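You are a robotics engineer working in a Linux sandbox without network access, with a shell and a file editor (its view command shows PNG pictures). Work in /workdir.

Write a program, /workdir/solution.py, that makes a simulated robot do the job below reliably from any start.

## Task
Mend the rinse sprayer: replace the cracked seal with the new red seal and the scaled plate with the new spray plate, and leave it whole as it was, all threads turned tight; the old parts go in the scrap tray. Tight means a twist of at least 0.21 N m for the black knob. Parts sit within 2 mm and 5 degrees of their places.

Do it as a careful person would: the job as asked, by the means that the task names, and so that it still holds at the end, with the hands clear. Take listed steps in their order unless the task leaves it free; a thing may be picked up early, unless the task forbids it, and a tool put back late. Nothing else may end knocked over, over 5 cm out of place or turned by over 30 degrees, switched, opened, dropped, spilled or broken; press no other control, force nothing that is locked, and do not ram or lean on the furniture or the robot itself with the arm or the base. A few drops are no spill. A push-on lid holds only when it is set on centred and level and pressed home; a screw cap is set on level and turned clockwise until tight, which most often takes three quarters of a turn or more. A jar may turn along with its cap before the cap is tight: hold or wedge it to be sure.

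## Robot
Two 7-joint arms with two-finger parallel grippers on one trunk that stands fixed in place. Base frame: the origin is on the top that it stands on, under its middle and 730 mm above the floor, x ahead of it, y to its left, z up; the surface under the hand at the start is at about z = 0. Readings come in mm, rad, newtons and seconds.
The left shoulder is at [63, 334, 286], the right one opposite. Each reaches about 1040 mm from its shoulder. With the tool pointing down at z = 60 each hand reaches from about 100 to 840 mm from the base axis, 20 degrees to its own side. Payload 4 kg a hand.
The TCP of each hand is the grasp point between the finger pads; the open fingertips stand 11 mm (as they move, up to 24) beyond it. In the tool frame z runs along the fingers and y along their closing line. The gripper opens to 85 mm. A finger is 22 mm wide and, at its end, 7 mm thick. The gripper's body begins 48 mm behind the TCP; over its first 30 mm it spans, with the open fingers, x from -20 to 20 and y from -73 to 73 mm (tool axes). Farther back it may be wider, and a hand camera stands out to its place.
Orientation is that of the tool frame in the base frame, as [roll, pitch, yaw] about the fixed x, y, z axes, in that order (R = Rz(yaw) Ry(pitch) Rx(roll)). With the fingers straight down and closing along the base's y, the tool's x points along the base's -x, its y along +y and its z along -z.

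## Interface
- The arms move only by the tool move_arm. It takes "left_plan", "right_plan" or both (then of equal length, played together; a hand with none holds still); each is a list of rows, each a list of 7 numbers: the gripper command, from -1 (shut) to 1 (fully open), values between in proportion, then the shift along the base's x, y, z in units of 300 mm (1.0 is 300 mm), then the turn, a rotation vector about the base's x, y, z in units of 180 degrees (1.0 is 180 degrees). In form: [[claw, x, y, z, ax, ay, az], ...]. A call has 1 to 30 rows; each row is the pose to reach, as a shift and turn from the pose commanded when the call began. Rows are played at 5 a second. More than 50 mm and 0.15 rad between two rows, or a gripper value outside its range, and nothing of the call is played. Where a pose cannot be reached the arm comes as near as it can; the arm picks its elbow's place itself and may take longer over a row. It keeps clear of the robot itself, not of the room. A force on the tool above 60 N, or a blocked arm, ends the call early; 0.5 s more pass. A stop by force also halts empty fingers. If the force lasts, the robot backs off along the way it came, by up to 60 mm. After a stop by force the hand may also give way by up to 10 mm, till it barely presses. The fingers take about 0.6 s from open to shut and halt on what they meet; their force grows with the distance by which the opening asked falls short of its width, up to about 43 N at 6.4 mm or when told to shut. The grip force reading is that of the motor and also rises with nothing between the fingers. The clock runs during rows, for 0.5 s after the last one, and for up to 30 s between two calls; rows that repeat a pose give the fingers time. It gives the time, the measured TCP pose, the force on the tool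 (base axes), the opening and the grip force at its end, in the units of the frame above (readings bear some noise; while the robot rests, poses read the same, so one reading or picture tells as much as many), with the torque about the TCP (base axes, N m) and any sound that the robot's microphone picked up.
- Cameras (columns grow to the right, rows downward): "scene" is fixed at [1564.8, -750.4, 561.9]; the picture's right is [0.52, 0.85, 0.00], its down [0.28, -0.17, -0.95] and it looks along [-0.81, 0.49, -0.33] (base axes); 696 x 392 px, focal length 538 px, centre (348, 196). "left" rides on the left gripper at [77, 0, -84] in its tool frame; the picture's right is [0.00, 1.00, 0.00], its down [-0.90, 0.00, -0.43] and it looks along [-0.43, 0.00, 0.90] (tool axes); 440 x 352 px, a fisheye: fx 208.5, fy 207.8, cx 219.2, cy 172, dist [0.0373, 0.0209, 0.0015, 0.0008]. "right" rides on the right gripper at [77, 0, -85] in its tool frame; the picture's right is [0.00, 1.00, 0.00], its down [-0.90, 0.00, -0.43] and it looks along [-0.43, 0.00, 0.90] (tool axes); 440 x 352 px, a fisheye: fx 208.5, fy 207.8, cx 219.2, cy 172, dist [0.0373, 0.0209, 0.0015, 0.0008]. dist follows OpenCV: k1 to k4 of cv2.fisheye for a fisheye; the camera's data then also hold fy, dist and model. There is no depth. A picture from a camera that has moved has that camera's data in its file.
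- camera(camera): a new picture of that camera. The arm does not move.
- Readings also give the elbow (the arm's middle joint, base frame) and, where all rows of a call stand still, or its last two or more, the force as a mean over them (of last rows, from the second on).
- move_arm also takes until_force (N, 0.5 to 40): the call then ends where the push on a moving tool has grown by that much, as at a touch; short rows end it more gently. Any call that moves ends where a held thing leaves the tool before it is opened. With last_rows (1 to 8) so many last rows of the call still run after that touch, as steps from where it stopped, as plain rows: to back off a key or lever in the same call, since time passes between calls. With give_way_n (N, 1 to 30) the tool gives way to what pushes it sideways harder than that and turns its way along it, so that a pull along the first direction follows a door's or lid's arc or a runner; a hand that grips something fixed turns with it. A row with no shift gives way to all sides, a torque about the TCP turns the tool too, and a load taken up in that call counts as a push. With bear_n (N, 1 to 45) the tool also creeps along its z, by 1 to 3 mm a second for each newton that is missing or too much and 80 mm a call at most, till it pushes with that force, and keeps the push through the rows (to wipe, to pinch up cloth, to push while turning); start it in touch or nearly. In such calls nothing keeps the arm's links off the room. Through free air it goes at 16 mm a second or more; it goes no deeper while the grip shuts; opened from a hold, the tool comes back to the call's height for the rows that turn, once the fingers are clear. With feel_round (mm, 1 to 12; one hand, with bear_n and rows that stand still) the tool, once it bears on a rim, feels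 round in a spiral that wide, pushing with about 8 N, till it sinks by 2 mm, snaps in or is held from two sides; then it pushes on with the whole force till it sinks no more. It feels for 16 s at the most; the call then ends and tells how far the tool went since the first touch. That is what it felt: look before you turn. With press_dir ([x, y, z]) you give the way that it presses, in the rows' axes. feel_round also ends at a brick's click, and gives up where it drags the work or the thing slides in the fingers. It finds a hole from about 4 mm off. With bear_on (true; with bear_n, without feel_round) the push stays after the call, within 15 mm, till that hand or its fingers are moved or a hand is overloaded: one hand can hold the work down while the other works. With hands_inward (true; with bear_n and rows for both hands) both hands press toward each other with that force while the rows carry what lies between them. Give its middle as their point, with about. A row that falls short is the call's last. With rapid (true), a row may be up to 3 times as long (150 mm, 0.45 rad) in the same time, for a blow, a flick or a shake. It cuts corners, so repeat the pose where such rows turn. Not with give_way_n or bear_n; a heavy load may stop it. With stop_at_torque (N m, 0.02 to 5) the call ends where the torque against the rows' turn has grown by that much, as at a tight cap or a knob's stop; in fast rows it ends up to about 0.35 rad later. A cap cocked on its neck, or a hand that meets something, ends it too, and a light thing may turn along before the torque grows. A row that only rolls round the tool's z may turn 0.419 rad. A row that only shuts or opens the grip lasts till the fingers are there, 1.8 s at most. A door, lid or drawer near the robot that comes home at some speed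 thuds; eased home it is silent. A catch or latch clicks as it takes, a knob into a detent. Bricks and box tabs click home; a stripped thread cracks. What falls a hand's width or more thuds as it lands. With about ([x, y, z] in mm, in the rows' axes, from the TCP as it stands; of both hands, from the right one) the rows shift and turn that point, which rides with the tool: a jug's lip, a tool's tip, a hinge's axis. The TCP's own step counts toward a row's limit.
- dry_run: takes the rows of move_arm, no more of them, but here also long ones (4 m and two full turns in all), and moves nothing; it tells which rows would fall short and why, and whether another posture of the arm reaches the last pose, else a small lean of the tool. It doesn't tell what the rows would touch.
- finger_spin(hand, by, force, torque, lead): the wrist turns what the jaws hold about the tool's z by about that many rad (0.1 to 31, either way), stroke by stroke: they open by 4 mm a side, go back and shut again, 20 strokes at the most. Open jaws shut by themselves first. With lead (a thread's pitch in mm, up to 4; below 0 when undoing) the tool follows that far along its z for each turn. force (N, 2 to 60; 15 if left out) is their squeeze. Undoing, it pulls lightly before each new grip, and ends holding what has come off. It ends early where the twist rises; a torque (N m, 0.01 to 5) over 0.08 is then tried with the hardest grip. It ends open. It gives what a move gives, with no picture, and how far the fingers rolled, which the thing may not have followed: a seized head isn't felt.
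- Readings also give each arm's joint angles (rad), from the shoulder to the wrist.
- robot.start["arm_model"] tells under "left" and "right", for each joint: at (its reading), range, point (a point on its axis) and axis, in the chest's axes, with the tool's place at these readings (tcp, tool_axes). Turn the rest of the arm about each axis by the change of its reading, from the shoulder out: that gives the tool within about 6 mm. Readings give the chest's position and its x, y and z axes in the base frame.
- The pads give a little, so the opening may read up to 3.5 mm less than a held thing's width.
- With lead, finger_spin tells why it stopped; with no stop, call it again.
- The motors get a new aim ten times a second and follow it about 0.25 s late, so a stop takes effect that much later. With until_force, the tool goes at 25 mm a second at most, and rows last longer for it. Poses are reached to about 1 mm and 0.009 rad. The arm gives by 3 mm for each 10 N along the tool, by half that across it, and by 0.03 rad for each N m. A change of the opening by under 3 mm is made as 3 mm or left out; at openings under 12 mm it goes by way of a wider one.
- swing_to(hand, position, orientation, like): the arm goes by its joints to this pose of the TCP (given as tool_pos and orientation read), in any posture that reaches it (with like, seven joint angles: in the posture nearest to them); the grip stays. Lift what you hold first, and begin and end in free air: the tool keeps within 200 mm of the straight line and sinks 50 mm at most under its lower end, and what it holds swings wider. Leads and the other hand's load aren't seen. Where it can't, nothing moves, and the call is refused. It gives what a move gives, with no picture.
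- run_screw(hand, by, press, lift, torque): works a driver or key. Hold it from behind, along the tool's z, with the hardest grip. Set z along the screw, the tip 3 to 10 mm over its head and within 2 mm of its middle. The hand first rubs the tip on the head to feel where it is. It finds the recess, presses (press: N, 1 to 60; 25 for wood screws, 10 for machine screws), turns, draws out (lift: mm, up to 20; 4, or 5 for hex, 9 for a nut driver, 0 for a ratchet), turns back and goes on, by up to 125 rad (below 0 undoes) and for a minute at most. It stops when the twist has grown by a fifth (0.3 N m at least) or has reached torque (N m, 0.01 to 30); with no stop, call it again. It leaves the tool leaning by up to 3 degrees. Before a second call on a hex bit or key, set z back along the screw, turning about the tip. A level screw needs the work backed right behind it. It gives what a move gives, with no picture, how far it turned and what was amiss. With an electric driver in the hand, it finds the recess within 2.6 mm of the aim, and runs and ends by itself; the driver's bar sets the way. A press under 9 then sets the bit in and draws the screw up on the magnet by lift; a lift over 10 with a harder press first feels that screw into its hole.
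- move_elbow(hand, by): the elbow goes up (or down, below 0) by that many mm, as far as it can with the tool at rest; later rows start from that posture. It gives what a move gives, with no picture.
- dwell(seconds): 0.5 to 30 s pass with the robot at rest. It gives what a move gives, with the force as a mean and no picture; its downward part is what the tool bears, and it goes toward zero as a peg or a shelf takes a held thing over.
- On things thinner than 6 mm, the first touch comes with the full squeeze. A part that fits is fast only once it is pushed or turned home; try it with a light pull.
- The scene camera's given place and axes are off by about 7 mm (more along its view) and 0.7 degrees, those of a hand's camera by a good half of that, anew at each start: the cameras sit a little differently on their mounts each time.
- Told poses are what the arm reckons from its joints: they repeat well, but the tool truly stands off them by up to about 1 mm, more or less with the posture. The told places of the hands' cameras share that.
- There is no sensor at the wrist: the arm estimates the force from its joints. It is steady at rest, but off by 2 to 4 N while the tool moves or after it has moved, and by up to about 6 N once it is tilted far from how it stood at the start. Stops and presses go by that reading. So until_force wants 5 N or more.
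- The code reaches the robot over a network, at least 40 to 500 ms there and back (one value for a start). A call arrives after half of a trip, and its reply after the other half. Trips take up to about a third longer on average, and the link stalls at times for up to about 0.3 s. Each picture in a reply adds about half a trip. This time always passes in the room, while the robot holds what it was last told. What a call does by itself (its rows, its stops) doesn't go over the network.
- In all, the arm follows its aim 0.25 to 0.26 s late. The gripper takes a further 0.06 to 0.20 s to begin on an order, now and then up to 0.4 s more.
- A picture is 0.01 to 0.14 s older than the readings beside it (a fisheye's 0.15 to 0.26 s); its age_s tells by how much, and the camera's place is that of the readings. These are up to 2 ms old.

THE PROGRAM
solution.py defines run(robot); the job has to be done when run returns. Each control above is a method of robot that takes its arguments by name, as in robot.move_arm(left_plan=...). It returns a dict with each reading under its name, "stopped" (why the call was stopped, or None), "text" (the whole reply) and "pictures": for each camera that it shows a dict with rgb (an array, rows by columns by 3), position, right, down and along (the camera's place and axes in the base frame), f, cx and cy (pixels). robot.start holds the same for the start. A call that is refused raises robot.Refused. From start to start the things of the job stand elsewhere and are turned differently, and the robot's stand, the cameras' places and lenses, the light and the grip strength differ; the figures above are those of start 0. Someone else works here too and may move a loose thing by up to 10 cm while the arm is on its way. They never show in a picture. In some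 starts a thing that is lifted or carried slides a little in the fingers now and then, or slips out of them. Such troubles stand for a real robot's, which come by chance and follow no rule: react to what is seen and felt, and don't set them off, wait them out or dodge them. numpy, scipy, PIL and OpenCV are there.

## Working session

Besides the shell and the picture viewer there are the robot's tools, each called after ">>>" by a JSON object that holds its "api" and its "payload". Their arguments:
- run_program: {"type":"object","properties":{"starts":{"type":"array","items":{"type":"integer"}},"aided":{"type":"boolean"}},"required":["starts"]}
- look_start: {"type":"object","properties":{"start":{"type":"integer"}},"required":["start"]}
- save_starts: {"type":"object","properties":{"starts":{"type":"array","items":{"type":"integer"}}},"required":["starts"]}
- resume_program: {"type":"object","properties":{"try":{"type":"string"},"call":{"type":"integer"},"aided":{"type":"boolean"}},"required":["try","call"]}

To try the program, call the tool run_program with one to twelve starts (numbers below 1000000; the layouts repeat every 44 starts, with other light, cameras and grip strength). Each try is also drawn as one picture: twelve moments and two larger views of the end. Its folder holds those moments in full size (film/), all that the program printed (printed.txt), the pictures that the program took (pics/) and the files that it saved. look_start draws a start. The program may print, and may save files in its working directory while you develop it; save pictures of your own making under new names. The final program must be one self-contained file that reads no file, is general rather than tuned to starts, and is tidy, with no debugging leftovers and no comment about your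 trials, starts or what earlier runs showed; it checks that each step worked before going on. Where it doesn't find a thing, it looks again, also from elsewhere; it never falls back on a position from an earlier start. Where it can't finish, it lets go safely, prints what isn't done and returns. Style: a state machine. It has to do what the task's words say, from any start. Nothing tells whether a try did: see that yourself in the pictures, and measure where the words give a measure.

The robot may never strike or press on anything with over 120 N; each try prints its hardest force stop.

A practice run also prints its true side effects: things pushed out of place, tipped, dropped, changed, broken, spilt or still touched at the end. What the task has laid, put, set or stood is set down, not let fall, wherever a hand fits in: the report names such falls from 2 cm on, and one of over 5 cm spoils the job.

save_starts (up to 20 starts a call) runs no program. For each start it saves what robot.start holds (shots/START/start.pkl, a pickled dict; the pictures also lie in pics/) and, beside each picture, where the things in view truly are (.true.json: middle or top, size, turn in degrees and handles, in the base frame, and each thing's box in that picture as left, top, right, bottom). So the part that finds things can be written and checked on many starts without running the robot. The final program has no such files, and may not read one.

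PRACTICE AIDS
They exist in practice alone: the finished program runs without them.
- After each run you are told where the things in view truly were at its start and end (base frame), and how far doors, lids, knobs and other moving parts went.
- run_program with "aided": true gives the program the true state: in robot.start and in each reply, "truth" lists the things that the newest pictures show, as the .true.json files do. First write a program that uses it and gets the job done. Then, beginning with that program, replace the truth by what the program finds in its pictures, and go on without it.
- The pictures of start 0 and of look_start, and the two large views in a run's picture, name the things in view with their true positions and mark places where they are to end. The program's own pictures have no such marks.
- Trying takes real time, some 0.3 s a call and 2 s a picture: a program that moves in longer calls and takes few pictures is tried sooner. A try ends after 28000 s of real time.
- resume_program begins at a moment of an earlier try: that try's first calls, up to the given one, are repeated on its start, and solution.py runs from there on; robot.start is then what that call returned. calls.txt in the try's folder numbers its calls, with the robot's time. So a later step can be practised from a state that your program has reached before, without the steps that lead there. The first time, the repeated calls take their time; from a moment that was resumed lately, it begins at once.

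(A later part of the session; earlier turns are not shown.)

View /workdir/v/a.png

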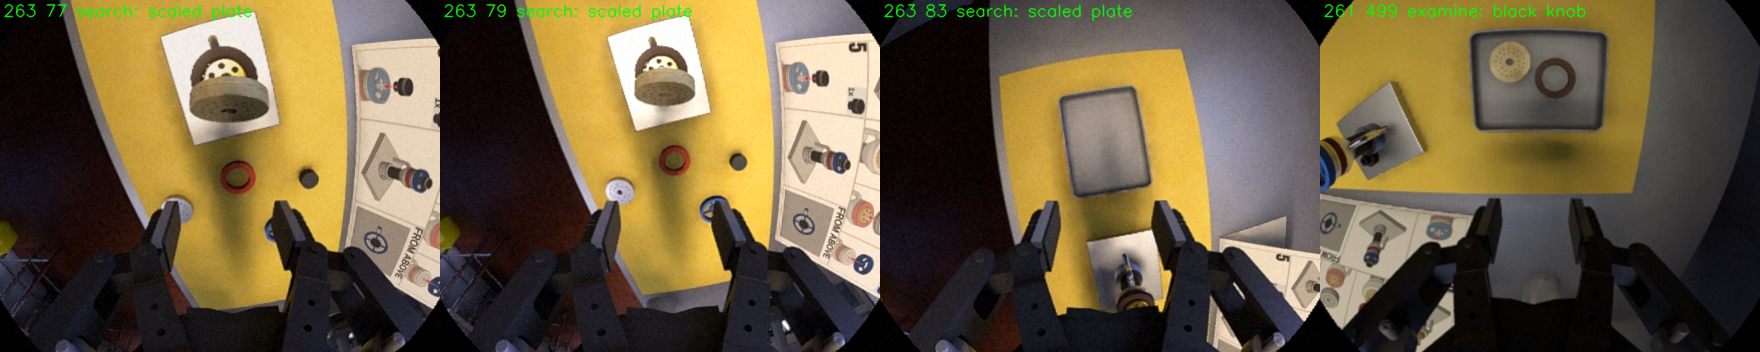

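```bash
cd /workdir && wc -l src/*.py && cat mk.sh && cat src/p1_head.py src/p2_view.py
```

```text
  154 src/p1_head.py
  295 src/p2_view.py
  152 src/p3_bench.py
  326 src/p4_arm.py
  503 src/p5_job.py
 1430 total
#!/bin/bash
cd /workdir; cat src/p[1-5]*.py > clean.py; if [ "$1" = final ]; then cp clean.py solution.py; else cat clean.py $@ spy.py > solution.py; fi
python3 -c "import ast;ast.parse(open('solution.py').read())"; python3 -m pyflakes clean.py 2>/dev/null; wc -l clean.py; awk 'length>120{print "long",FNR}' clean.py
"""Mends the rinse sprayer.

The knob is unscrewed, the guard ring, the scaled plate and the cracked seal are lifted off the stud,
the old parts are set in the scrap tray, and the new seal, the new plate, the ring and the knob go on
again. Everything is found in pictures just before it is touched, and every step is checked by
picture, grip or touch. Lengths are in mm and angles in rad, in the base frame.
"""
from collections import namedtuple
from dataclasses import dataclass, replace
from enum import Enum
from functools import partial
from itertools import product

import cv2
import numpy as np
from scipy.ndimage import black_tophat, map_coordinates
from scipy.optimize import least_squares
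from scipy.spatial.transform import Rotation

UP = np.array([0.0, 0.0, 1.0])
QUARTER = np.pi / 2


class Trouble(Exception):
    """A step did not work."""


def unit(angle):
    return np.stack([np.cos(angle), np.sin(angle)], -1)


def bearing(vector):
    return np.arctan2(vector[..., 1], vector[..., 0])


def wrap(angle, period=2 * np.pi):
    return (angle + period / 2) % period - period / 2


def norm(vector):
    return np.linalg.norm(vector, axis=-1)


def at_height(xy, z):
    xy = np.asarray(xy, float)
    return np.concatenate([xy, np.broadcast_to(z, xy.shape[:-1])[..., None]], -1)


def grid(centre, half, step):
    """A square of places round a centre; x runs along the columns."""
    span = step * np.arange(-np.ceil(half / step), np.ceil(half / step) + 1)
    return np.stack(np.meshgrid(centre[0] + span, centre[1] + span), -1)


@dataclass
class Box:
    """A rectangle that lies level."""
    centre: np.ndarray
    yaw: float
    size: tuple

    @property
    def axes(self):
        return unit(np.array([self.yaw, self.yaw + QUARTER]))

    def local(self, xy):
        return (xy - self.centre) @ self.axes.T

    def world(self, xy):
        return self.centre + np.asarray(xy) @ self.axes

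    def outside(self, xy):
        """Distance from the outline, negative within it."""
        over = np.abs(self.local(xy)) - np.array(self.size) / 2
        return norm(np.maximum(over, 0)) + np.minimum(over.max(-1), 0)


# ---------------------------------------------------------------- the things

BOARD_SIZE, BOARD_TOP, BOARD_RGB = (920, 350), 8, (185, 160, 75)
TRAY_SIZE, TRAY_FLOOR, TRAY_RIM = (170, 130), 12, 33
FOOT_SIZE, FOOT_TOP = (150, 120), 22
STUD_TOP = 161
BOSS_RADIUS = 17    # the seal sits round it
PITCH = 1.25        # of the knob's thread
THREAD = 7.5        # how far the knob travels on it
TIGHT = 0.35        # N m; well over the 0.21 asked, as the arm only estimates the twist
RING_LEAD = 0.024   # how far the ring is turned back as the fingers let it go and the knob comes tight
ANY = (-9, 9)       # a colour range


@dataclass(frozen=True)
class Grip:
    """How the fingers take a part."""
    tips: float       # height of the fingertips over its underside
    opening: float    # of the fingers as they come
    squeeze: float    # the opening asked to hold it
    release: float    # the opening that lets it go
    width: tuple      # range of the opening read while it is held
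    aside: float = 0  # of its middle from the TCP, along the closing line


@dataclass(frozen=True)
class Part:
    """A round part."""
    name: str
    radius: float
    height: float
    seat: float      # height of its underside on the sprayer
    face: tuple      # radii between which its colour shows from above
    colour: tuple    # ranges of red over green, green over blue and brightness
    grip: Grip
    hub: float = 0   # height that a finger meets at its axis, where only that tells its two sides apart
    neck: float = 0  # height of a narrower foot

    @property
    def middle(self):
        """The height of the middle of its widest stretch."""
        return (self.neck + self.height) / 2

    @property
    def drums(self):
        """Radius, bottom and top of the cylinders whose outlines show: head and neck, or body and upper face."""
        if self.neck:
            return (self.radius, self.neck, self.height), (0.6 * self.radius, 0, self.neck)
        return (self.radius, 0, self.height), (self.radius, self.height, self.height)

    def depth(self, tilt):
        """How far its lowest point lies under its middle at a tilt."""
        return np.max([(self.middle - z) * np.cos(tilt) + radius * np.abs(np.sin(tilt))
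                       for radius, *ends in self.drums for z in ends], 0)

    def looks(self, colour):
        low, high = np.transpose(self.colour)
        return np.all((low < colour) & (colour < high), -1)


PLATE_GRIP = Grip(tips=2, opening=64, squeeze=0, release=58, width=(48, 55))
RING_ACROSS = Grip(tips=2, opening=72, squeeze=44, release=66, width=(43, 62))  # for any way that the ring lies

KNOB = Part("black knob", 13.3, 25, 140, (0.5, 3), ((-0.08, 0.08), (-0.17, 0.15), (-1, 0.8)),
            Grip(tips=12, opening=44, squeeze=0, release=44, width=(24, 31)), neck=10)
RING = Part("blue guard ring", 29.3, 12, 135, (24.5, 28), ((-1, -0.02), (-1, -0.13), (-1, 0.95)),
            Grip(tips=5.5, opening=17, squeeze=0, release=13.5, width=(5, 11.5), aside=25.1), hub=5)
OLD_PLATE = Part("scaled plate", 26, 12, 123, (19, 24), ((-1, 0.08), (0.015, 0.18), (0.6, 9)), PLATE_GRIP)
OLD_SEAL = Part("cracked seal", 26, 10, 113, (19, 24), ((0.055, 0.2), (-1, 0.15), (-1, 0.62)),
                Grip(tips=0, opening=64, squeeze=30, release=58, width=(31.2, 55)))
NEW_SEAL = Part("red seal", 26, 10, 113, (19, 24), ((0.2, 1), ANY, ANY),
                Grip(tips=1.5, opening=64, squeeze=44, release=58, width=(42, 55)))
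NEW_PLATE = Part("spray plate", 26, 12, 123, (19, 24), ((-0.2, 0.055), (-1, 0.035), ANY), PLATE_GRIP, hub=12)

# How a loose part lies: the tilt of its axis, and the direction that its top leans to unless it lies flat.
Lie = namedtuple("Lie", "tilt towards")
UPRIGHT, UPSIDE_DOWN = Lie(0.0, None), Lie(np.pi, None)


# ---------------------------------------------------------------- seeing

class View:
    """A picture, its colour maps and its camera; mount is the correction of the camera's told pose."""

    def __init__(self, picture, mount=np.zeros(6)):
        self.picture = picture
        self.fisheye = picture.get("model") == "fisheye"
        left, _, right = np.linalg.svd([picture["right"], picture["down"], picture["along"]])
        self.told_axes = left @ right
        self.remount(mount)

        self.rgb = cv2.GaussianBlur(picture["rgb"].astype(np.float32), (0, 0), 0.6)
        r, g, b = cv2.split(self.rgb)
        self.tone = np.log(self.rgb + 20)
        self.yellow = (np.minimum(r, g) - b) / (np.maximum(r, g) + 8)
        self.blue = (b - r) / (np.maximum(b, r) + 12)

        self.free = np.ones_like(r)  # of the fingers and the lens's dark rim
        if self.fisheye:
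            rows, columns = np.indices(r.shape)
            off_centre = np.abs(columns - picture["cx"])
            self.free[rows > np.interp(off_centre, [90, 200], [192, 250])] = 0
            self.free[np.hypot(off_centre, rows - picture["cy"]) > 232] = 0
        self.board = np.clip(16 * (self.yellow - 0.31), -1, 1) * self.free  # 1 on it, -1 off it, 0 unseen
        self.gain = np.ones(3)
        lit = self.rgb[self.board > 0.8]
        unclipped = lit[lit[:, 0] < 242]
        if len(unclipped) > 300:
            hue = np.median(unclipped, 0)
            self.gain = BOARD_RGB / hue * hue[1] / np.median(lit[:, 1])

    def remount(self, mount):
        self.place = self.picture["position"] + mount[:3] @ self.told_axes
        self.axes = Rotation.from_rotvec(mount[3:]).as_matrix() @ self.told_axes

    def _bend(self, angle):
        k1, k2, k3, k4 = self.picture["dist"]
        square = angle ** 2
        return angle * (1 + square * (k1 + square * (k2 + square * (k3 + square * k4))))

    def pixels(self, points):
        lens = self.picture
        seen = (points - self.place) @ self.axes.T
        if self.fisheye:
            off_axis = norm(seen[..., :2]) + 1e-9
            scale = self._bend(np.arctan2(off_axis, seen[..., 2])) / off_axis
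        else:
            scale = 1 / np.maximum(seen[..., 2], 1e-3)
        focal = [lens["f"], lens.get("fy", lens["f"])]
        return seen[..., :2] * scale[..., None] * focal + [lens["cx"], lens["cy"]]

    def on_level(self, pixels, z):
        """Where the rays of a hand camera's pixels meet the height z."""
        lens = self.picture
        flat = (pixels - [lens["cx"], lens["cy"]]) / [lens["f"], lens["fy"]]
        bent = norm(flat) + 1e-9
        table = np.linspace(0, 1.4, 300)
        angle = np.interp(bent, self._bend(table), table)
        rays = at_height(flat * (np.sin(angle) / bent)[..., None], np.cos(angle)) @ self.axes
        return self.place[:2] + rays[..., :2] * ((z - self.place[2]) / rays[..., 2])[..., None]

    def sight_line(self, xy, z, other_z):
        """Where the line of sight to a place at the height z passes another height."""
        return xy + (self.place[:2] - xy) * (other_z - z) / (self.place[2] - z)

    def sample(self, image, places, z):
        """Values of an image at a two-dimensional array of places; zero outside the picture."""
        pixels = np.clip(self.pixels(at_height(places, z)), -1e4, 1e4).astype(np.float32)
        return cv2.remap(image, pixels[..., 0], pixels[..., 1], cv2.INTER_LINEAR)

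    def colour(self, rgb):
        """Red over green, green over blue and brightness, with the light judged by the board."""
        r, g, b = np.moveaxis(rgb * self.gain, -1, 0)
        return np.stack([(r - g) / (r + g + 20), (g - b) / (g + b + 20), g / BOARD_RGB[1]], -1)

    def shows(self, part, centre, axes=np.eye(3)):
        """Whether a part's colour is seen where its face would be, or the uppermost of it."""
        face = np.linspace(*part.face, 4)[:, None, None] * unit(np.linspace(-np.pi, np.pi, 36))
        points = centre + at_height(face, part.height) @ axes
        points = points[None, points[..., 2] > points[..., 2].max() - 6]
        return part.looks(self.colour(np.median(self.sample(self.rgb, points[..., :2], points[..., 2]), (0, 1))))

    def blobs(self, part, z):
        """The places, at the height z, of the patches that have a part's colour and about its size."""
        colour = self.colour(self.rgb)
        for brightest in (np.inf, 0.6, 0.3):
            mask = part.looks(colour) & (colour[..., 2] < brightest) & (self.free > 0)
            mask = cv2.medianBlur(mask.astype(np.uint8), 3)
            for outline in cv2.findContours(mask, cv2.RETR_LIST, cv2.CHAIN_APPROX_NONE)[0]:
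                xy, radius = cv2.minEnclosingCircle(self.on_level(outline[:, 0], z).astype(np.float32))
                if cv2.contourArea(outline, True) < -60 and 0.75 * part.radius < radius < 1.3 * part.radius + 6:
                    yield np.array(xy)

    def edges(self, image, points, normals, reach):
        """Along each normal, the offset of the steepest fall of the image, and that fall."""
        offsets = np.linspace(-reach - 1.5, reach + 1.5, 49)
        profile = self.sample(image, points[:, None, :2] + offsets[:, None] * normals[:, None], points[:, 2:])
        span = max(1, round(1.2 / (offsets[1] - offsets[0])))
        fall = profile[:, :-2 * span] - profile[:, 2 * span:]
        fall = norm(fall) if fall.ndim == 3 else fall
        offsets = offsets[span:-span]
        peak = offsets[fall.argmax(1)]
        crest = np.maximum(fall - 0.6 * fall.max(1, keepdims=True), 0) + 1e-9
        crest *= np.abs(offsets - peak[:, None]) < 2
        return crest @ offsets / crest.sum(1), fall.max(1)


def correlate(values, stencil):
    return cv2.filter2D(values.astype(np.float32), -1, stencil.astype(np.float32), borderType=cv2.BORDER_CONSTANT)


def contrast(values, inner, outer):
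    """At each place, how much higher the values are under one stencil than under another."""
    return correlate(values, inner / inner.sum() - outer / outer.sum())


def best_box(places, values, size, allowed):
    """The rectangle of a given size in which values of 1 stand out most from values of -1, and how clearly."""
    stencil = grid((0, 0), np.hypot(*size) / 2 + 25, places[0, 1, 0] - places[0, 0, 0])
    best, best_score = None, 0
    for yaw in np.radians(np.arange(0, 180, 3)):
        gap = Box(np.zeros(2), yaw, size).outside(stencil)
        score = contrast(values, (gap < 0) & (gap > -30), (gap > 0) & (gap < 25)) / 2 * allowed
        if score.max() > best_score:
            best, best_score = Box(places.reshape(-1, 2)[score.argmax()], yaw, size), score.max()
    return best, best_score


def edge_field(tone, blur, thinning):
    """The edges of an image, as complex numbers of twice their direction and of a size up to 1."""
    down, right = np.gradient(cv2.GaussianBlur(tone, (0, 0), blur), axis=(0, 1))
    slope = right + 1j * down
    strongest = cv2.dilate((np.abs(slope) ** 2).sum(-1), np.ones((thinning, thinning)))
    return (slope ** 2).sum(-1) / (strongest + 0.04 ** 2)


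def circles(view, places, z, radius, seen=True):
    """At each place, the share of a circle round it that edges in the picture follow, at the places seen."""
    direction = edge_field(view.sample(view.tone, places, z), 0.7, 1) * seen
    stencil = grid((0, 0), radius + 4, places[0, 1, 0] - places[0, 0, 0])
    weights = np.exp(-((norm(stencil) - radius) / 2) ** 2)
    wanted = weights / weights.sum() * np.exp(2j * bearing(stencil))
    return correlate(direction.real, wanted.real) + correlate(direction.imag, wanted.imag)


@dataclass
class Outline:
    """A shape fitted to edges: its pose, the share of edges that agree, and their pixels."""
    centre: np.ndarray
    yaw: float
    growth: float
    support: float
    pixels: np.ndarray
    heights: np.ndarray


def fit_outline(view, image, shape, centre, yaw, reach):
    """Moves a shape onto the edges of an image. shape(centre, yaw) gives its points and their normals."""
    pose = np.array([*centre, yaw, 0.0])
    for span in (reach, max(reach / 2, 2.5), 2.5, 2):
        points, normals = shape(pose[:2], pose[2])
        points[:, :2] += pose[3] * normals
        offsets, falls = view.edges(image, points, normals, span)
        lever = points[:, :2] - pose[:2]
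        turn = lever[:, 0] * normals[:, 1] - lever[:, 1] * normals[:, 0]
        slopes = np.column_stack([normals, turn, np.ones(len(points))])
        usable = falls > 0.06
        step = np.zeros(4)
        for scale in np.geomspace(span, 0.5, 8):
            weights = usable / (1 + ((offsets - slopes @ step) / scale) ** 2) ** 2
            normal_matrix = slopes.T @ (slopes * weights[:, None]) + np.diag([0.05, 0.05, 1, 0.5])
            step = np.linalg.solve(normal_matrix, slopes.T @ (weights * offsets) - [0, 0, 0, 0.5 * pose[3]])
        pose += step
    pixel = norm(view.place - points.mean(0)) / view.picture["f"]
    agree = usable & (np.abs(offsets - slopes @ step) < max(0.5, 0.7 * pixel))
    found = points + at_height(offsets[:, None] * normals, 0)
    return Outline(pose[:2], pose[2], pose[3], agree.mean(), view.pixels(found[agree]), points[agree, 2])


def fit_part(view, part, centre, reach=4):
    """The silhouette of a part that lies level; centre is the middle of its underside."""
    def shape(middle, _):
        normals = unit(np.linspace(0, 2 * np.pi, 90, endpoint=False))
        rim = middle + part.radius * normals
        wall_hidden = np.sum((view.place[:2] - rim) * normals, 1) < 0
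        return at_height(rim, centre[2] + part.height * wall_hidden), normals
    return fit_outline(view, view.blue if part is RING else view.tone, shape, centre[:2], 0, reach)


def fit_box(view, image, box, z, corner, reach):
    """The sides of a level rectangle, without its corners."""
    def shape(centre, yaw):
        moved, points, normals = Box(centre, yaw, box.size), [], []
        for across in (0, 1):
            for side in (-1, 1):
                line = np.full((24, 2), side * box.size[across] / 2)
                line[:, 1 - across] = np.linspace(-1, 1, 24) * (box.size[1 - across] / 2 - corner)
                points.append(moved.world(line))
                normals.append(np.tile(side * moved.axes[across], (24, 1)))
        return at_height(np.vstack(points), z), np.vstack(normals)
    return fit_outline(view, image, shape, box.centre, box.yaw, reach)


def spoke_yaw(view, centre):
    """The direction of the guard ring's spokes, up to quarter turns: four narrow streaks with little red."""
    angles = np.radians(np.arange(360))
    places = centre[:2] + np.arange(13, 21)[:, None, None] * unit(angles)
    streaks = black_tophat(view.sample(view.rgb[..., 0], places, centre[2] + 3.2), (1, 31), mode="wrap")
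    folded, angles = streaks.mean(0).reshape(4, 90).mean(0), angles[:90]
    peak = angles[((np.abs(wrap(angles[:, None] - angles, QUARTER)) < 0.12) @ folded).argmax()]
    offsets = wrap(angles - peak, QUARTER)
    weights = np.maximum(folded - (folded.max() + folded.min()) / 2, 0) * (np.abs(offsets) < 0.3)
    return peak + weights @ offsets / (weights.sum() + 1e-9)


def match_outline(view, field, part, middles, axes, corners):
    """For an array of a part's poses, how well the edges of a picture follow its outlines."""
    axis = axes[:, None, 2]
    outwards = unit(np.linspace(0, 2 * np.pi, corners, endpoint=False)) @ axes[:, :2]
    match = 0
    for radius, bottom, top in part.drums:
        rim = middles[:, None] + radius * outwards
        sight = view.place - rim
        ends = np.where((sight * outwards).sum(-1) * (sight * axis).sum(-1) > 0, bottom, top) - part.middle
        outline = view.pixels(rim + ends[..., None] * axis) @ [1, 1j]
        sides = np.roll(outline, 1, 1) - outline
        edges = map_coordinates(field, [(outline + sides / 2).imag, (outline + sides / 2).real], order=1)
        match -= (np.abs(sides) * ((edges * np.exp(-2j * np.angle(sides))).real + 0.25)).sum(1)
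    return match * norm(view.place - middles.mean(0)) / (4 * np.pi * part.radius * view.picture["f"])


def fit_lie(views, part, near, level):
    """The middle and the Lie of a part that lies anyhow near a place; level(xy, margin) is the height beneath it.

    Guesses of x, y, lowest height, tilt and its direction are shaken less and less, and the best are kept.
    """
    random = np.random.default_rng(0)
    tilts = np.linspace(0, np.pi, 9) if part.neck else np.linspace(0, QUARTER, 6)
    guesses = np.array([[*near, tilt, towards] for tilt, towards in product(tilts, np.radians(range(0, 360, 30)))])
    rounds = [([12, 12, 7, 0, 0], 300, 1.6, 16)]
    rounds += [(shake * np.array([3, 3, 3, 0.2, 0.4]), 40, *((1.6, 16) if shake > 0.4 else (0.6, 32)))
               for shake in np.geomspace(1, 0.08, 14)]
    for shake, count, blur, corners in rounds:
        tries = guesses[:, None] + shake * random.normal(size=(len(guesses), count, 5))
        tries[:, 0] = guesses
        x = tries.reshape(-1, 5)
        middles = at_height(x[:, :2], x[:, 2] + part.depth(x[:, 3]))
        axes = Rotation.from_euler("yz", x[:, 3:]).inv().as_matrix()
        scores = np.mean([match_outline(view, edge_field(view.tone, blur, 3) * view.free, part, middles, axes, corners)
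                          for view in views], 0)
        afloat = np.minimum(np.abs(x[:, 2] - level(x[:, :2], 0)), np.abs(x[:, 2] - BOARD_TOP))
        scores -= 0.01 * np.minimum(afloat, 8) + 0.02 * np.abs(np.sin(2 * x[:, 3]))
        winners = scores.reshape(-1, count).argmax(1) + count * np.arange(len(guesses))
        winners = winners[np.argsort(-scores[winners])][:len(winners) if blur > 1 else len(winners) * 3 // 4]
        guesses = x[winners]
    middle, axes, score = middles[winners[0]], axes[winners[0]], scores[winners[0]]
    coloured = any(view.shows(part, middle - part.height * axes[2], axes) for view in views)
    on_bare_board = all(level(middle[:2], margin) == BOARD_TOP for margin in (-15, 10))
    doubtful = abs(axes[2, 2]) < 0.5 and not on_bare_board  # a straight edge looks much like a standing disc
    if score < (0 if part.neck else 0.22 if doubtful else 0.08) or not coloured:
        return None, None
    axis = axes[2] if part.neck else axes[2] * np.sign(axes[2, 2])
    if abs(axis[2]) > (0.94 if part.neck else 0.99):
        return middle, UPRIGHT if axis[2] > 0 else UPSIDE_DOWN
    return middle, Lie(np.arccos(axis[2]), bearing(axis))


def find_mount(views, foot):
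    """The mount that makes views of the whole sprayer agree, and how well they then do, in pixels."""
    guess = np.array([0, 0, 0, 0, 0, 0, *foot.centre, foot.yaw, 0, 0], float)
    for reach in (14, 4):
        seen = []
        for view in views:
            view.remount(guess[:6])
            seen.append((view, fit_part(view, RING, at_height(guess[6:8], RING.seat), reach),
                         fit_box(view, -view.yellow, Box(guess[6:8], guess[8], FOOT_SIZE), FOOT_TOP, 6, reach)))

        def errors(x):
            parts = [x[:3] / 8, x[3:6] / 0.016]
            for view, ring, base in seen:
                view.remount(x[:6])
                per_mm = view.picture["f"] / (view.place[2] - np.array([RING.seat + RING.height, FOOT_TOP]))
                off_ring = norm(view.on_level(ring.pixels, ring.heights) - x[6:8]) - RING.radius
                off_base = Box(x[6:8], x[8], FOOT_SIZE).outside(view.on_level(base.pixels, base.heights))
                parts += [off_ring * per_mm[0] - x[9], off_base * per_mm[1] - x[10]]
            return np.concatenate(parts)

        fit = least_squares(errors, guess, loss="soft_l1", f_scale=0.4,
                            x_scale=[1, 1, 1, 0.01, 0.01, 0.01, 1, 1, 0.01, 1, 1])
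        guess = fit.x
    support = min(min(ring.support, base.support) for _, ring, base in seen)
    return guess[:6], float(np.std(fit.fun)) if support > 0.3 else np.inf
```

```bash
cd /workdir && cat src/p3_bench.py
```

```text
class Bench:
    """What is known of the work place."""

    def __init__(self):
        self.board = self.tray = self.foot = None
        self.leaflet_side = 0
        self.lying = {}      # loose part: the middle of its underside
        self.ruled_out = []  # places where a patch of colour turned out not to be the part looked for

    def seat(self, part):
        return at_height(self.foot.centre, part.seat)

    def others(self, part):
        return [(other, centre) for other, centre in self.lying.items() if other is not part]

    def level(self, part, xy, margin=0):
        """The height of what bears a part at places, or stands within a margin of them."""
        supports = [(self.board.outside(xy), BOARD_TOP), (self.tray.outside(xy), TRAY_FLOOR),
                    (self.foot.outside(xy), FOOT_TOP)]
        supports += [(norm(xy - centre[:2]) - other.radius, centre[2] + other.height)
                     for other, centre in self.others(part)]
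        return np.max([top * (beside < margin) for beside, top in supports], 0)

    def in_tray(self, part):
        return part in self.lying and self.tray.outside(self.lying[part][:2]) < 4 - part.radius

    def past_edge(self, xy):
        """How far a place lies beyond the board on the leaflet's side."""
        return self.leaflet_side * self.board.local(xy)[..., 1] - BOARD_SIZE[1] / 2

    def room(self, points, floor, without):
        """Distance of points from all that stands higher than a floor, but for one part."""
        xy, z = points[..., :2], points[..., 2]
        solids = [(norm(xy - self.foot.centre) - 6, STUD_TOP + 5),
                  (norm(xy - self.foot.centre) - 29, RING.seat),
                  (Box(self.foot.centre, self.foot.yaw, (110, 20)).outside(xy), 105),
                  (self.foot.outside(xy), FOOT_TOP),
                  (np.abs(self.tray.outside(xy) + 2) - 2, TRAY_RIM),
                  (0.9 * (18 + z / 2 - self.past_edge(xy)), 265)]
        solids += [(norm(xy - centre[:2]) - part.radius, centre[2] + part.height)
                   for part, centre in self.others(without)]
        return np.min([np.maximum(beside, z - top) for beside, top in solids if top > floor + 1], 0)

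    def patches(self, part):
        """Free places on the board for a part, and their costs: least near the sprayer and out of the hand's way."""
        places = self.board.world(grid((0, 0), 420, 24).reshape(-1, 2))
        room = self.room(at_height(places, BOARD_TOP), BOARD_TOP, part) - part.radius
        margin = -self.board.outside(places) - part.radius
        ways = np.array([self.tray.centre] + [centre[:2] for _, centre in self.others(part)]) - self.foot.centre
        off_ways = np.abs(wrap(bearing(places - self.foot.centre)[:, None] - bearing(ways))).min(1)
        costs = (0.04 * norm(places - self.foot.centre) + 0.25 * np.maximum(65 - room, 0)
                 + 0.2 * np.maximum(60 - margin, 0) + 12 * np.maximum(0.55 - off_ways, 0))
        free = (room > 20) & (margin > 20) & (self.tray.outside(places) > 0)
        return places[free], costs[free]

    def find_board(self, views):
        places = grid((500, 0), 720, 8)
        seen = np.array([view.sample(view.board, places, BOARD_TOP) for view in views])
        board, score = best_box(places, np.where(seen.max(0) > 0, 1, seen.min(0)), BOARD_SIZE, 1)
        self.board = board if score > 0.35 else None
        return self.board is not None

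    def fit_board(self, view):
        """Refines the board from an overview. The leaflet stands on its bright side; the other is the table's edge."""
        edge = fit_box(view, view.board, self.board, BOARD_TOP, 15, 35)
        if edge.support > 0.3:
            self.board = Box(edge.centre, edge.yaw, BOARD_SIZE)
        strip = np.stack(np.meshgrid(np.arange(-400, 401, 10), BOARD_SIZE[1] / 2 + np.arange(40, 101, 10)), -1)
        light = {}
        for side in (-1, 1):
            places = self.board.world(side * strip)
            free = view.sample(view.free, places, 0)
            light[side] = (view.sample(view.rgb[..., 2], places, 0) * free).sum() / (free.sum() + 1)
        self.leaflet_side = max(light, key=light.get)

    def find_sprayer(self, view):
        """Finds the whole sprayer by its guard ring."""
        places, z = grid(self.board.centre, 480, 3), RING.seat + RING.height
        radii = norm(grid((0, 0), 45, 3))
        blue = np.clip(view.sample(view.blue * view.free, places, z), 0, 0.4)
        score = contrast(blue, np.abs(radii - 26) < 3, np.abs(radii - 38) < 5) * (self.board.outside(places) < -30)
        return score.max() > 0.1 and self.find_foot(view, places.reshape(-1, 2)[score.argmax()], 25)

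    def find_box(self, view, size, z, corner, near, radius, other):
        """A rectangle of the given size that hides the board within a radius of a place, and is not the other."""
        places = grid(near, radius + 130, 5)
        covered = -view.sample(view.board, places, z) * (self.board.outside(places) < 0)
        allowed = (norm(places - near) < radius) & (self.board.outside(places) < -30)
        if other:
            allowed &= other.outside(places) > 40
        box, score = best_box(places, covered, size, allowed)
        if score < 0.5:
            return None
        edge = fit_box(view, -view.yellow, box, z, corner, 9)
        return Box(edge.centre, edge.yaw, size) if edge.support > 0.45 and abs(edge.growth) < 3.5 else None

    def find_foot(self, view, near, radius):
        foot = self.find_box(view, FOOT_SIZE, FOOT_TOP, 6, near, radius, self.tray)
        self.foot = foot or self.foot
        return foot is not None

    def find_tray(self, view, near, radius):
        tray = self.find_box(view, TRAY_SIZE, TRAY_RIM, 16, near, radius, self.foot)
        self.tray = tray or self.tray
        return tray is not None

    def find_on_stud(self, view, part):
        """How far off its seat the uppermost part on the stud lies, or None. A fallen seal may lie askew there."""
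        seat, askew = self.seat(part), np.zeros(3)
        if part in (OLD_SEAL, NEW_SEAL):
            offsets, radii = grid((0, 0), 48, 1), norm(grid((0, 0), 31, 1))
            coloured = part.looks(view.colour(view.sample(view.rgb, seat[:2] + offsets, seat[2] + part.height)))
            wall = (radii > BOSS_RADIUS) & (radii < part.radius)
            score = contrast(coloured, wall, ~wall & (radii < 31)) * (norm(offsets) < BOSS_RADIUS)
            askew[:2] = offsets.reshape(-1, 2)[score.argmax()]
        return askew if norm(askew) < BOSS_RADIUS and view.shows(part, seat + askew) else None

    def may_lie(self, view, part, xy, z):
        """Whether a circle seen at a place can be this part, and not the sprayer, the leaflet or another part."""
        sight = view.sight_line(xy, z, np.arange(FOOT_TOP, STUD_TOP + 5, 12.0)[:, None])
        return (norm(sight - self.foot.centre).min() > 28
                and np.all(np.abs(self.board.local(xy)) < np.array(BOARD_SIZE) / 2 + (120, 25))
                and all(norm(xy - centre[:2]) > 6 for _, centre in self.others(part))
                and all(norm(xy - place) > 25 for place in self.ruled_out))

    def find_part(self, view, part, near, radius):
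        """Finds a part that lies flat, or nearly so, within a radius of a place."""
        places, z = grid(near, radius + 40, 2), BOARD_TOP + part.height
        seen = cv2.erode(view.sample(view.free, places, z), np.ones((5, 5))) > 0.99
        score = circles(view, places, z, part.radius, seen) * (norm(places - near) < radius)
        while score.max() > 0.6:
            xy = places.reshape(-1, 2)[score.argmax()]
            score[norm(places - xy) < 15] = 0
            level = self.level(part, xy)
            centre = at_height(view.sight_line(xy, z, level + part.height), level)
            if self.may_lie(view, part, xy, z) and view.shows(part, centre):
                self.lying[part] = at_height(fit_part(view, part, centre).centre, level)
                return True
        return False

    def find_fallen(self, view, part):
        """Finds a part by its colour, however it lies, on the bench or, the ring, hooked on the stud."""
        low, high = BOARD_TOP + 15, RING.seat + 15
        found = [at_height(xy, low - 12) for xy in view.blobs(part, low) if self.may_lie(view, part, xy, low)
                 and all(norm(xy - centre[:2]) > other.radius for other, centre in self.others(part))]
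        if part is RING:
            found += [at_height(xy, high - 20) for xy in view.blobs(part, high) if norm(xy - self.foot.centre) < 40]
        if found:
            self.lying[part] = min(found, key=lambda centre: norm(centre - view.place))
        return bool(found)
```

```bash
cd /workdir && cat src/p4_arm.py
```

```text
# ---------------------------------------------------------------- moving

SAFE = 205                          # height of the TCP at which a held part clears the sprayer
CAMERA = np.array([77.0, 0, -84])   # in the tool frame
WRIST = 309.5                       # behind the TCP
NEAREST_LOOK = 250                  # ahead of the trunk
MOST_TURN = 2.2                     # of the heading, from the arm's own direction
STEEP = 0.7                         # a lean or tilt beyond this is only for righting a part
LEANS = (0, 0.17, 0.3, 0.42, 0.55, 0.68, -0.17, -0.35, -0.5, -0.62)


@dataclass
class Pose:
    """A pose of the TCP, or an array of them. The camera side faces the heading, and the fingers lean towards it."""
    place: np.ndarray
    heading: float
    lean: float = 0.0

    @property
    def axes(self):
        ahead = at_height(unit(self.heading), 0)
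        cos, sin = np.cos(self.lean)[..., None], np.sin(self.lean)[..., None]
        x, z = cos * ahead + sin * UP, sin * ahead - cos * UP
        return np.stack([x, np.cross(z, x), z], -2)

    @property
    def rotation(self):
        return Rotation.from_matrix(self.axes.T)

    @property
    def wrist(self):
        return self.place - WRIST * self.axes[..., 2, :]

    def raised(self, by):
        return replace(self, place=self.place + by * UP)

    def towards(self, other, share):
        return Pose(*(mine + share * (theirs - mine) for mine, theirs in
                      ((self.place, other.place), (self.heading, other.heading), (self.lean, other.lean))))


def fingertips(opening):
    """How far the fingertips stand beyond the TCP."""
    return np.interp(opening, [0, 28, 50, 58, 85], [24, 23.5, 21, 19.3, 10.8])


@dataclass
class Hold:
    """A part in the fingers. They take it at the lean taken_at, and it is level at the lean level_at."""
    part: Part
    grip: Grip
    taken_at: float = 0.0
    level_at: float = 0.0
    shift: float = 0.0  # of the fingers from its middle, along the heading
    sure: bool = True   # it lay level and right way up

    @property
    def true(self):
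        return self.sure and self.taken_at == self.shift == 0

    @property
    def offset(self):
        """The part's middle in the tool frame."""
        cos, sin = np.cos(self.taken_at), np.sin(self.taken_at)
        ahead, up = 11 * sin + self.shift, self.grip.tips + 11 * abs(sin) - self.part.middle
        return np.array([-ahead * cos - up * sin, self.grip.aside,
                         up * cos - ahead * sin + fingertips(self.grip.width[0])])

    def pose(self, centre, heading, lean=0.0, tilt=0.0):
        """The pose that has the part rest on centre with a tilt."""
        pose = Pose(centre + self.part.depth(tilt) * UP, heading, lean + np.zeros_like(heading))
        return Pose(pose.place - self.offset @ pose.axes, heading, pose.lean)


def hand_spheres(grip, opening):
    """Middles (tool frame) and radii of spheres that cover the hand at an opening; the fingertips' come first."""
    half, tip = opening / 2, fingertips(grip.width[0])
    pairs = [(7, half + 3.5, tip - 4, 4), (-7, half + 3.5, tip - 4, 4), (7, half + 4, tip - 16, 4.5),
             (-7, half + 4, tip - 16, 4.5), (0, half + 7, -15, 13), (0, min(half + 25, 56), -38, 16), (0, 53, -65, 23)]
    spheres = [(x, side * y, z, radius) for x, y, z, radius in pairs for side in (-1, 1)]
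    spheres += [(0, 0, -65, 23), (40, 0, -95, 25), (*CAMERA, 28), (0, 0, -120, 44)]
    spheres += [(0, 0, z, 48) for z in (-165, -210, -260, -WRIST)]
    return np.array(spheres)[:, :3], np.array(spheres)[:, 3]


class Arm:
    """One arm with its gripper and camera."""

    def __init__(self, robot, side):
        self.robot, self.side = robot, side
        self.sign = 1 if side == "left" else -1
        self.shoulder = np.array([60.0, 330 * self.sign, 286])
        self.mount = np.zeros(6)
        self.opening = 85
        self.hold = None
        self.parked = False
        self.note(robot.start)

    def read(self, name):
        return self.reply[f"{self.side}_{name}"]

    def azimuth(self, xy):
        return bearing(xy[..., :2] - self.shoulder[:2])

    def distance(self, xy):
        return norm(xy[..., :2] - self.shoulder[:2])

    def note(self, reply, goal=None):
        """Takes in a reply and tells whether the goal was reached. Rows count from aim, the commanded pose."""
        self.reply = reply
        place, rotation = np.array(self.read("tool_pos"), float), Rotation.from_euler("xyz", self.read("orientation"))
        x, y, _ = rotation.as_matrix().T
        about = self.azimuth(place) - self.sign * self.read("joint angles")[6]
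        self.pose = Pose(place, about + wrap(np.arctan2(y[0], -y[1]) - about), np.arcsin(x[2]))
        played = goal is not None and not reply["stopped"] and not any("out of reach" in key for key in reply)
        self.aim, self.aim_rotation = (goal, goal.rotation) if played else (self.pose, rotation)
        return played and norm(goal.place - place) < 4

    def play(self, poses, **options):
        """Plays poses as rows; tells whether the last was reached."""
        rows = [[self.opening / 42.5 - 1, *(pose.place - self.aim.place) / 300,
                 *(pose.rotation * self.aim_rotation.inv()).as_rotvec() / np.pi] for pose in poses]
        reply = self.robot.move_arm(**{f"{self.side}_plan": np.array(rows).tolist()}, **options)
        return self.note(reply, None if "bear_n" in options else poses[-1])

    def trim(self):
        """In free air the tool stands where it is commanded to, so the aim is drawn towards the reading."""
        turn = Rotation.from_euler("xyz", self.read("orientation")) * self.aim_rotation.inv()
        self.aim_rotation = Rotation.from_rotvec(0.6 * turn.as_rotvec()) * self.aim_rotation
        self.aim = replace(self.aim, place=self.aim.towards(self.pose, 0.6).place)

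    def holds(self):
        """Whether the fingers still have their part. A grip that feels faint is read twice."""
        if self.read("gripper_force") < 1:
            self.play([self.aim])
        narrowest, widest = self.hold.grip.width
        return self.read("gripper_force") > 0.8 and narrowest <= self.read("grip_width") <= widest

    def check_hold(self):
        if self.hold and not self.holds():
            raise Trouble(f"the {self.hold.part.name} is not in the fingers")

    def move(self, goal):
        """Goes along a straight line through free air, easing in and out."""
        self.parked = False
        for _ in range(6):
            start, pace = self.aim, 20 if self.hold else 30
            turn = np.hypot(goal.heading - start.heading, goal.lean - start.lean)
            rows = max(norm(goal.place - start.place) / pace, turn / 0.09, 2)
            share = 1 / np.ceil(rows / 28)
            steps = np.linspace(0, 1, int(np.ceil(rows * share)) + 1)[1:]
            poses = [start.towards(goal, share * step ** 2 * (3 - 2 * step)) for step in steps]
            reached = self.play(poses + poses[-1:])
            self.trim()
            if reached and share == 1:
                return
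            if not reached:
                self.check_hold()
                if self.reply["stopped"] and "left the tool" not in self.reply["stopped"]:
                    raise Trouble(f"the {self.side} arm was stopped: {self.reply['stopped']}")
        raise Trouble(f"the {self.side} arm falls short of its goal")

    def feel(self, goal, force, pace):
        """Creeps towards a goal by pace mm a row; tells whether it met that much force on the way."""
        for _ in range(8):
            start = self.aim
            rows = max(int(np.ceil(norm(goal.place - start.place) / pace)), 1)
            poses = [start.towards(goal, row / rows) for row in range(1, min(rows, 30) + 1)]
            reached = self.play(poses, until_force=force)
            if reached and rows <= 30:
                return False
            if "left the tool" in (self.reply["stopped"] or ""):
                self.check_hold()
            elif not reached:
                break
        if norm(self.aim.place - self.pose.place) > 2:
            self.play([replace(self.aim, place=self.pose.place)])
        return True

    def spin(self, by, **options):
        """Turns the knob stroke by stroke; returns how far down its thread that takes it."""
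        reply = self.robot.finger_spin(hand=self.side, by=by, force=40, lead=float(np.sign(by) * PITCH), **options)
        self.note(reply)
        self.opening = KNOB.grip.squeeze if self.read("grip_width") < KNOB.grip.width[1] else KNOB.grip.release
        return reply["fingers rolled"] * PITCH / (2 * np.pi)

    def set_fingers(self, opening):
        self.opening = opening
        self.play([self.aim] * 2)

    def close_on(self, hold):
        self.set_fingers(hold.grip.squeeze)
        if not hold.grip.width[0] <= self.read("grip_width") <= hold.grip.width[1]:
            self.set_fingers(hold.grip.release)
            raise Trouble(f"the fingers did not close on the {hold.part.name}")
        self.hold = hold

    def let_go(self):
        release, self.hold = self.hold.grip.release, None
        self.set_fingers(release)

    def look(self):
        return View(self.robot.camera(camera=self.side)["pictures"][self.side], self.mount)

    def within_reach(self, pose):
        """The pose, shifted along the arm's direction as far as the arm needs."""
        span = pose.wrist - self.shoulder
        length = np.clip(norm(span[:2]), 200, np.sqrt(700 ** 2 - span[2] ** 2))
        return replace(pose, place=pose.place + at_height(span[:2] * (length / norm(span[:2]) - 1), 0))

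    @property
    def safe(self):
        """The height at which the hand and what it holds clear the sprayer."""
        return SAFE + 25 * bool(self.hold and not self.hold.true)

    def rise(self, z=0):
        z = max(z, self.safe)
        if self.aim.place[2] < SAFE - 70:
            self.move(self.aim.raised(35))
        if self.aim.place[2] < z - 12:
            self.move(self.within_reach(self.aim.raised(z - self.aim.place[2])))

    def go_over(self, pose):
        """Goes to a pose, or to the safe height above it, over everything on the bench."""
        self.rise()
        if np.abs(self.read("joint angles")[:3]).max() > 1.5:
            self.unfold()
        above = pose.raised(max(0, self.safe - pose.place[2]))
        lean = max(abs(pose.lean), abs(self.aim.lean))
        if lean > STEEP or lean * abs(pose.heading - self.aim.heading) > 0.25:
            for upright in (replace(self.aim, lean=0.0), replace(above, lean=0.0)):
                self.move(self.within_reach(upright))
        self.move(self.within_reach(above))

    def look_down(self, xy, z=SAFE, turn=0.0, behind=0):
        """Takes a picture from straight above a place, or as near to that as the arm comes."""
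        xy = np.array([max(xy[0], NEAREST_LOOK), xy[1]])
        pose = Pose(at_height(xy, z), self.azimuth(xy) + turn, np.clip((self.distance(xy) - 740) / 250, 0, 0.4))
        self.go_over(replace(pose, place=pose.place - at_height(((CAMERA + (behind, 0, 0)) @ pose.axes)[:2], 0)))
        return self.look()

    def park_pose(self):
        place = np.array([300.0, 430 * self.sign, 400])
        return Pose(place, self.azimuth(place))

    def park(self):
        if not self.parked:
            self.rise(340)
            self.move(self.park_pose())
            self.parked = True

    def unfold(self):
        """Parks the arm with its elbow up, whatever its posture was."""
        self.rise(400)
        pose = self.park_pose()
        try:
            self.note(self.robot.swing_to(hand=self.side, position=pose.place.tolist(),
                                          orientation=pose.rotation.as_euler("xyz").tolist(),
                                          like=[0, 0.3, 0, 1.4, 0, 1.4, 0]))
            self.parked = True
        except self.robot.Refused:
            self.park()


def strain(bench, arm, part, poses, spheres, floor):
    """What it costs an array of poses in room, reach, lean and turn; infinite where they can't be had."""
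    middles, radii = spheres
    points = poses.place[..., None, :] + middles @ poses.axes
    room = (bench.room(points, floor, part) - radii).min(-1)
    room = np.minimum(room, 2 * (points[..., 2] - radii - floor)[..., 8:].min(-1))
    span, turn = norm(poses.wrist - arm.shoulder), np.abs(poses.heading - arm.azimuth(poses.place))
    cost = (8 * np.maximum(6 - room, 0) + 0.6 * np.maximum(20 - room, 0)
            + 0.8 * np.maximum(span - 685, 0) + 0.8 * np.maximum(310 - span, 0)
            + 12 * (poses.lean != 0) + 25 * np.abs(poses.lean) + 2 * turn)
    if np.max(poses.lean) > STEEP:  # a low arm reaches well out over the board, and round the leaflet's ends
        cost += 0.5 * np.maximum(bench.board.outside(poses.wrist[..., :2]), 0) + 0.3 * np.maximum(540 - span, 0)
        for share in (0.25, 0.6):
            link = (arm.shoulder + share * (poses.wrist - arm.shoulder))[..., :2]
            cost += np.clip(bench.past_edge(link), 0, np.maximum(350 - np.abs(bench.board.local(link)[..., 0]), 0))
    return np.where((room < 0.5) | (span > 710) | (span < 270) | (turn > MOST_TURN + 0.1), np.inf, cost)


def cheapest(options, part):
    cost, *option = min(options, key=lambda option: option[0])
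    if cost == np.inf:
        raise Trouble(f"the hand has no room or reach for the {part.name}")
    return option


def plan_taking(bench, arm, part, centre, grip, lie=UPRIGHT, spokes=None):
    """The best hold on a lying part, and the pose to take it. A tilted part is best taken by its level diameter."""
    headings = arm.azimuth(centre) + np.linspace(-MOST_TURN, MOST_TURN, 29)
    tilts, skews = np.full_like(headings, lie.tilt), 0
    if lie.towards is not None:
        headings = np.concatenate([headings, headings + wrap(lie.towards - headings, np.pi)])
        tilts, skews = lie.tilt * np.cos(headings - lie.towards), np.abs(np.sin(headings - lie.towards))
    elif spokes is not None:
        headings += wrap(spokes + QUARTER / 2 - headings, QUARTER)
    floor = max(centre[2], bench.level(part, centre[:2], 12))
    options = []
    for lean, shift in product(LEANS, (0,) if grip.aside or not grip.opening else (0, -7, 7)):
        hold = Hold(part, grip, lean, shift=shift)
        poses = hold.pose(centre, headings, lean)
        hard_to_right = np.maximum(np.abs(lean + tilts - 0.25) - 0.8, 0)
        costs = strain(bench, arm, part, poses, hand_spheres(grip, grip.opening), floor)
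        costs += 120 * hard_to_right + 400 * skews * np.sin(lie.tilt) + 4 * abs(shift)
        way = costs.argmin()
        options.append((costs[way], replace(hold, level_at=lean + tilts[way]), hold.pose(centre, headings[way], lean)))
    return cheapest(options, part)


def plan_resting(bench, arm, centres, costs):
    """The pose that rests the held part, as level as may be, on the best of some places, and that place."""
    hold = arm.hold
    headings = arm.azimuth(centres)[:, None] + np.linspace(-MOST_TURN, MOST_TURN, 29)
    options = []
    for lean in LEANS + tuple(np.clip(hold.level_at, -0.62, [0.85, 1.03, 1.2, 1.4])):
        tilt = hold.level_at - lean
        poses = hold.pose(centres[:, None], headings, lean, tilt)
        total = strain(bench, arm, hold.part, poses, hand_spheres(hold.grip, hold.grip.release), centres[0, 2])
        total += costs[:, None] + (200 if abs(hold.level_at) > STEEP else 60) * abs(tilt) + 200 * (abs(tilt) > 1.2)
        place, way = np.unravel_index(total.argmin(), total.shape)
        options.append((total[place, way], hold.pose(centres[place], headings[place, way], lean, tilt), centres[place]))
    return cheapest(options, hold.part)
```

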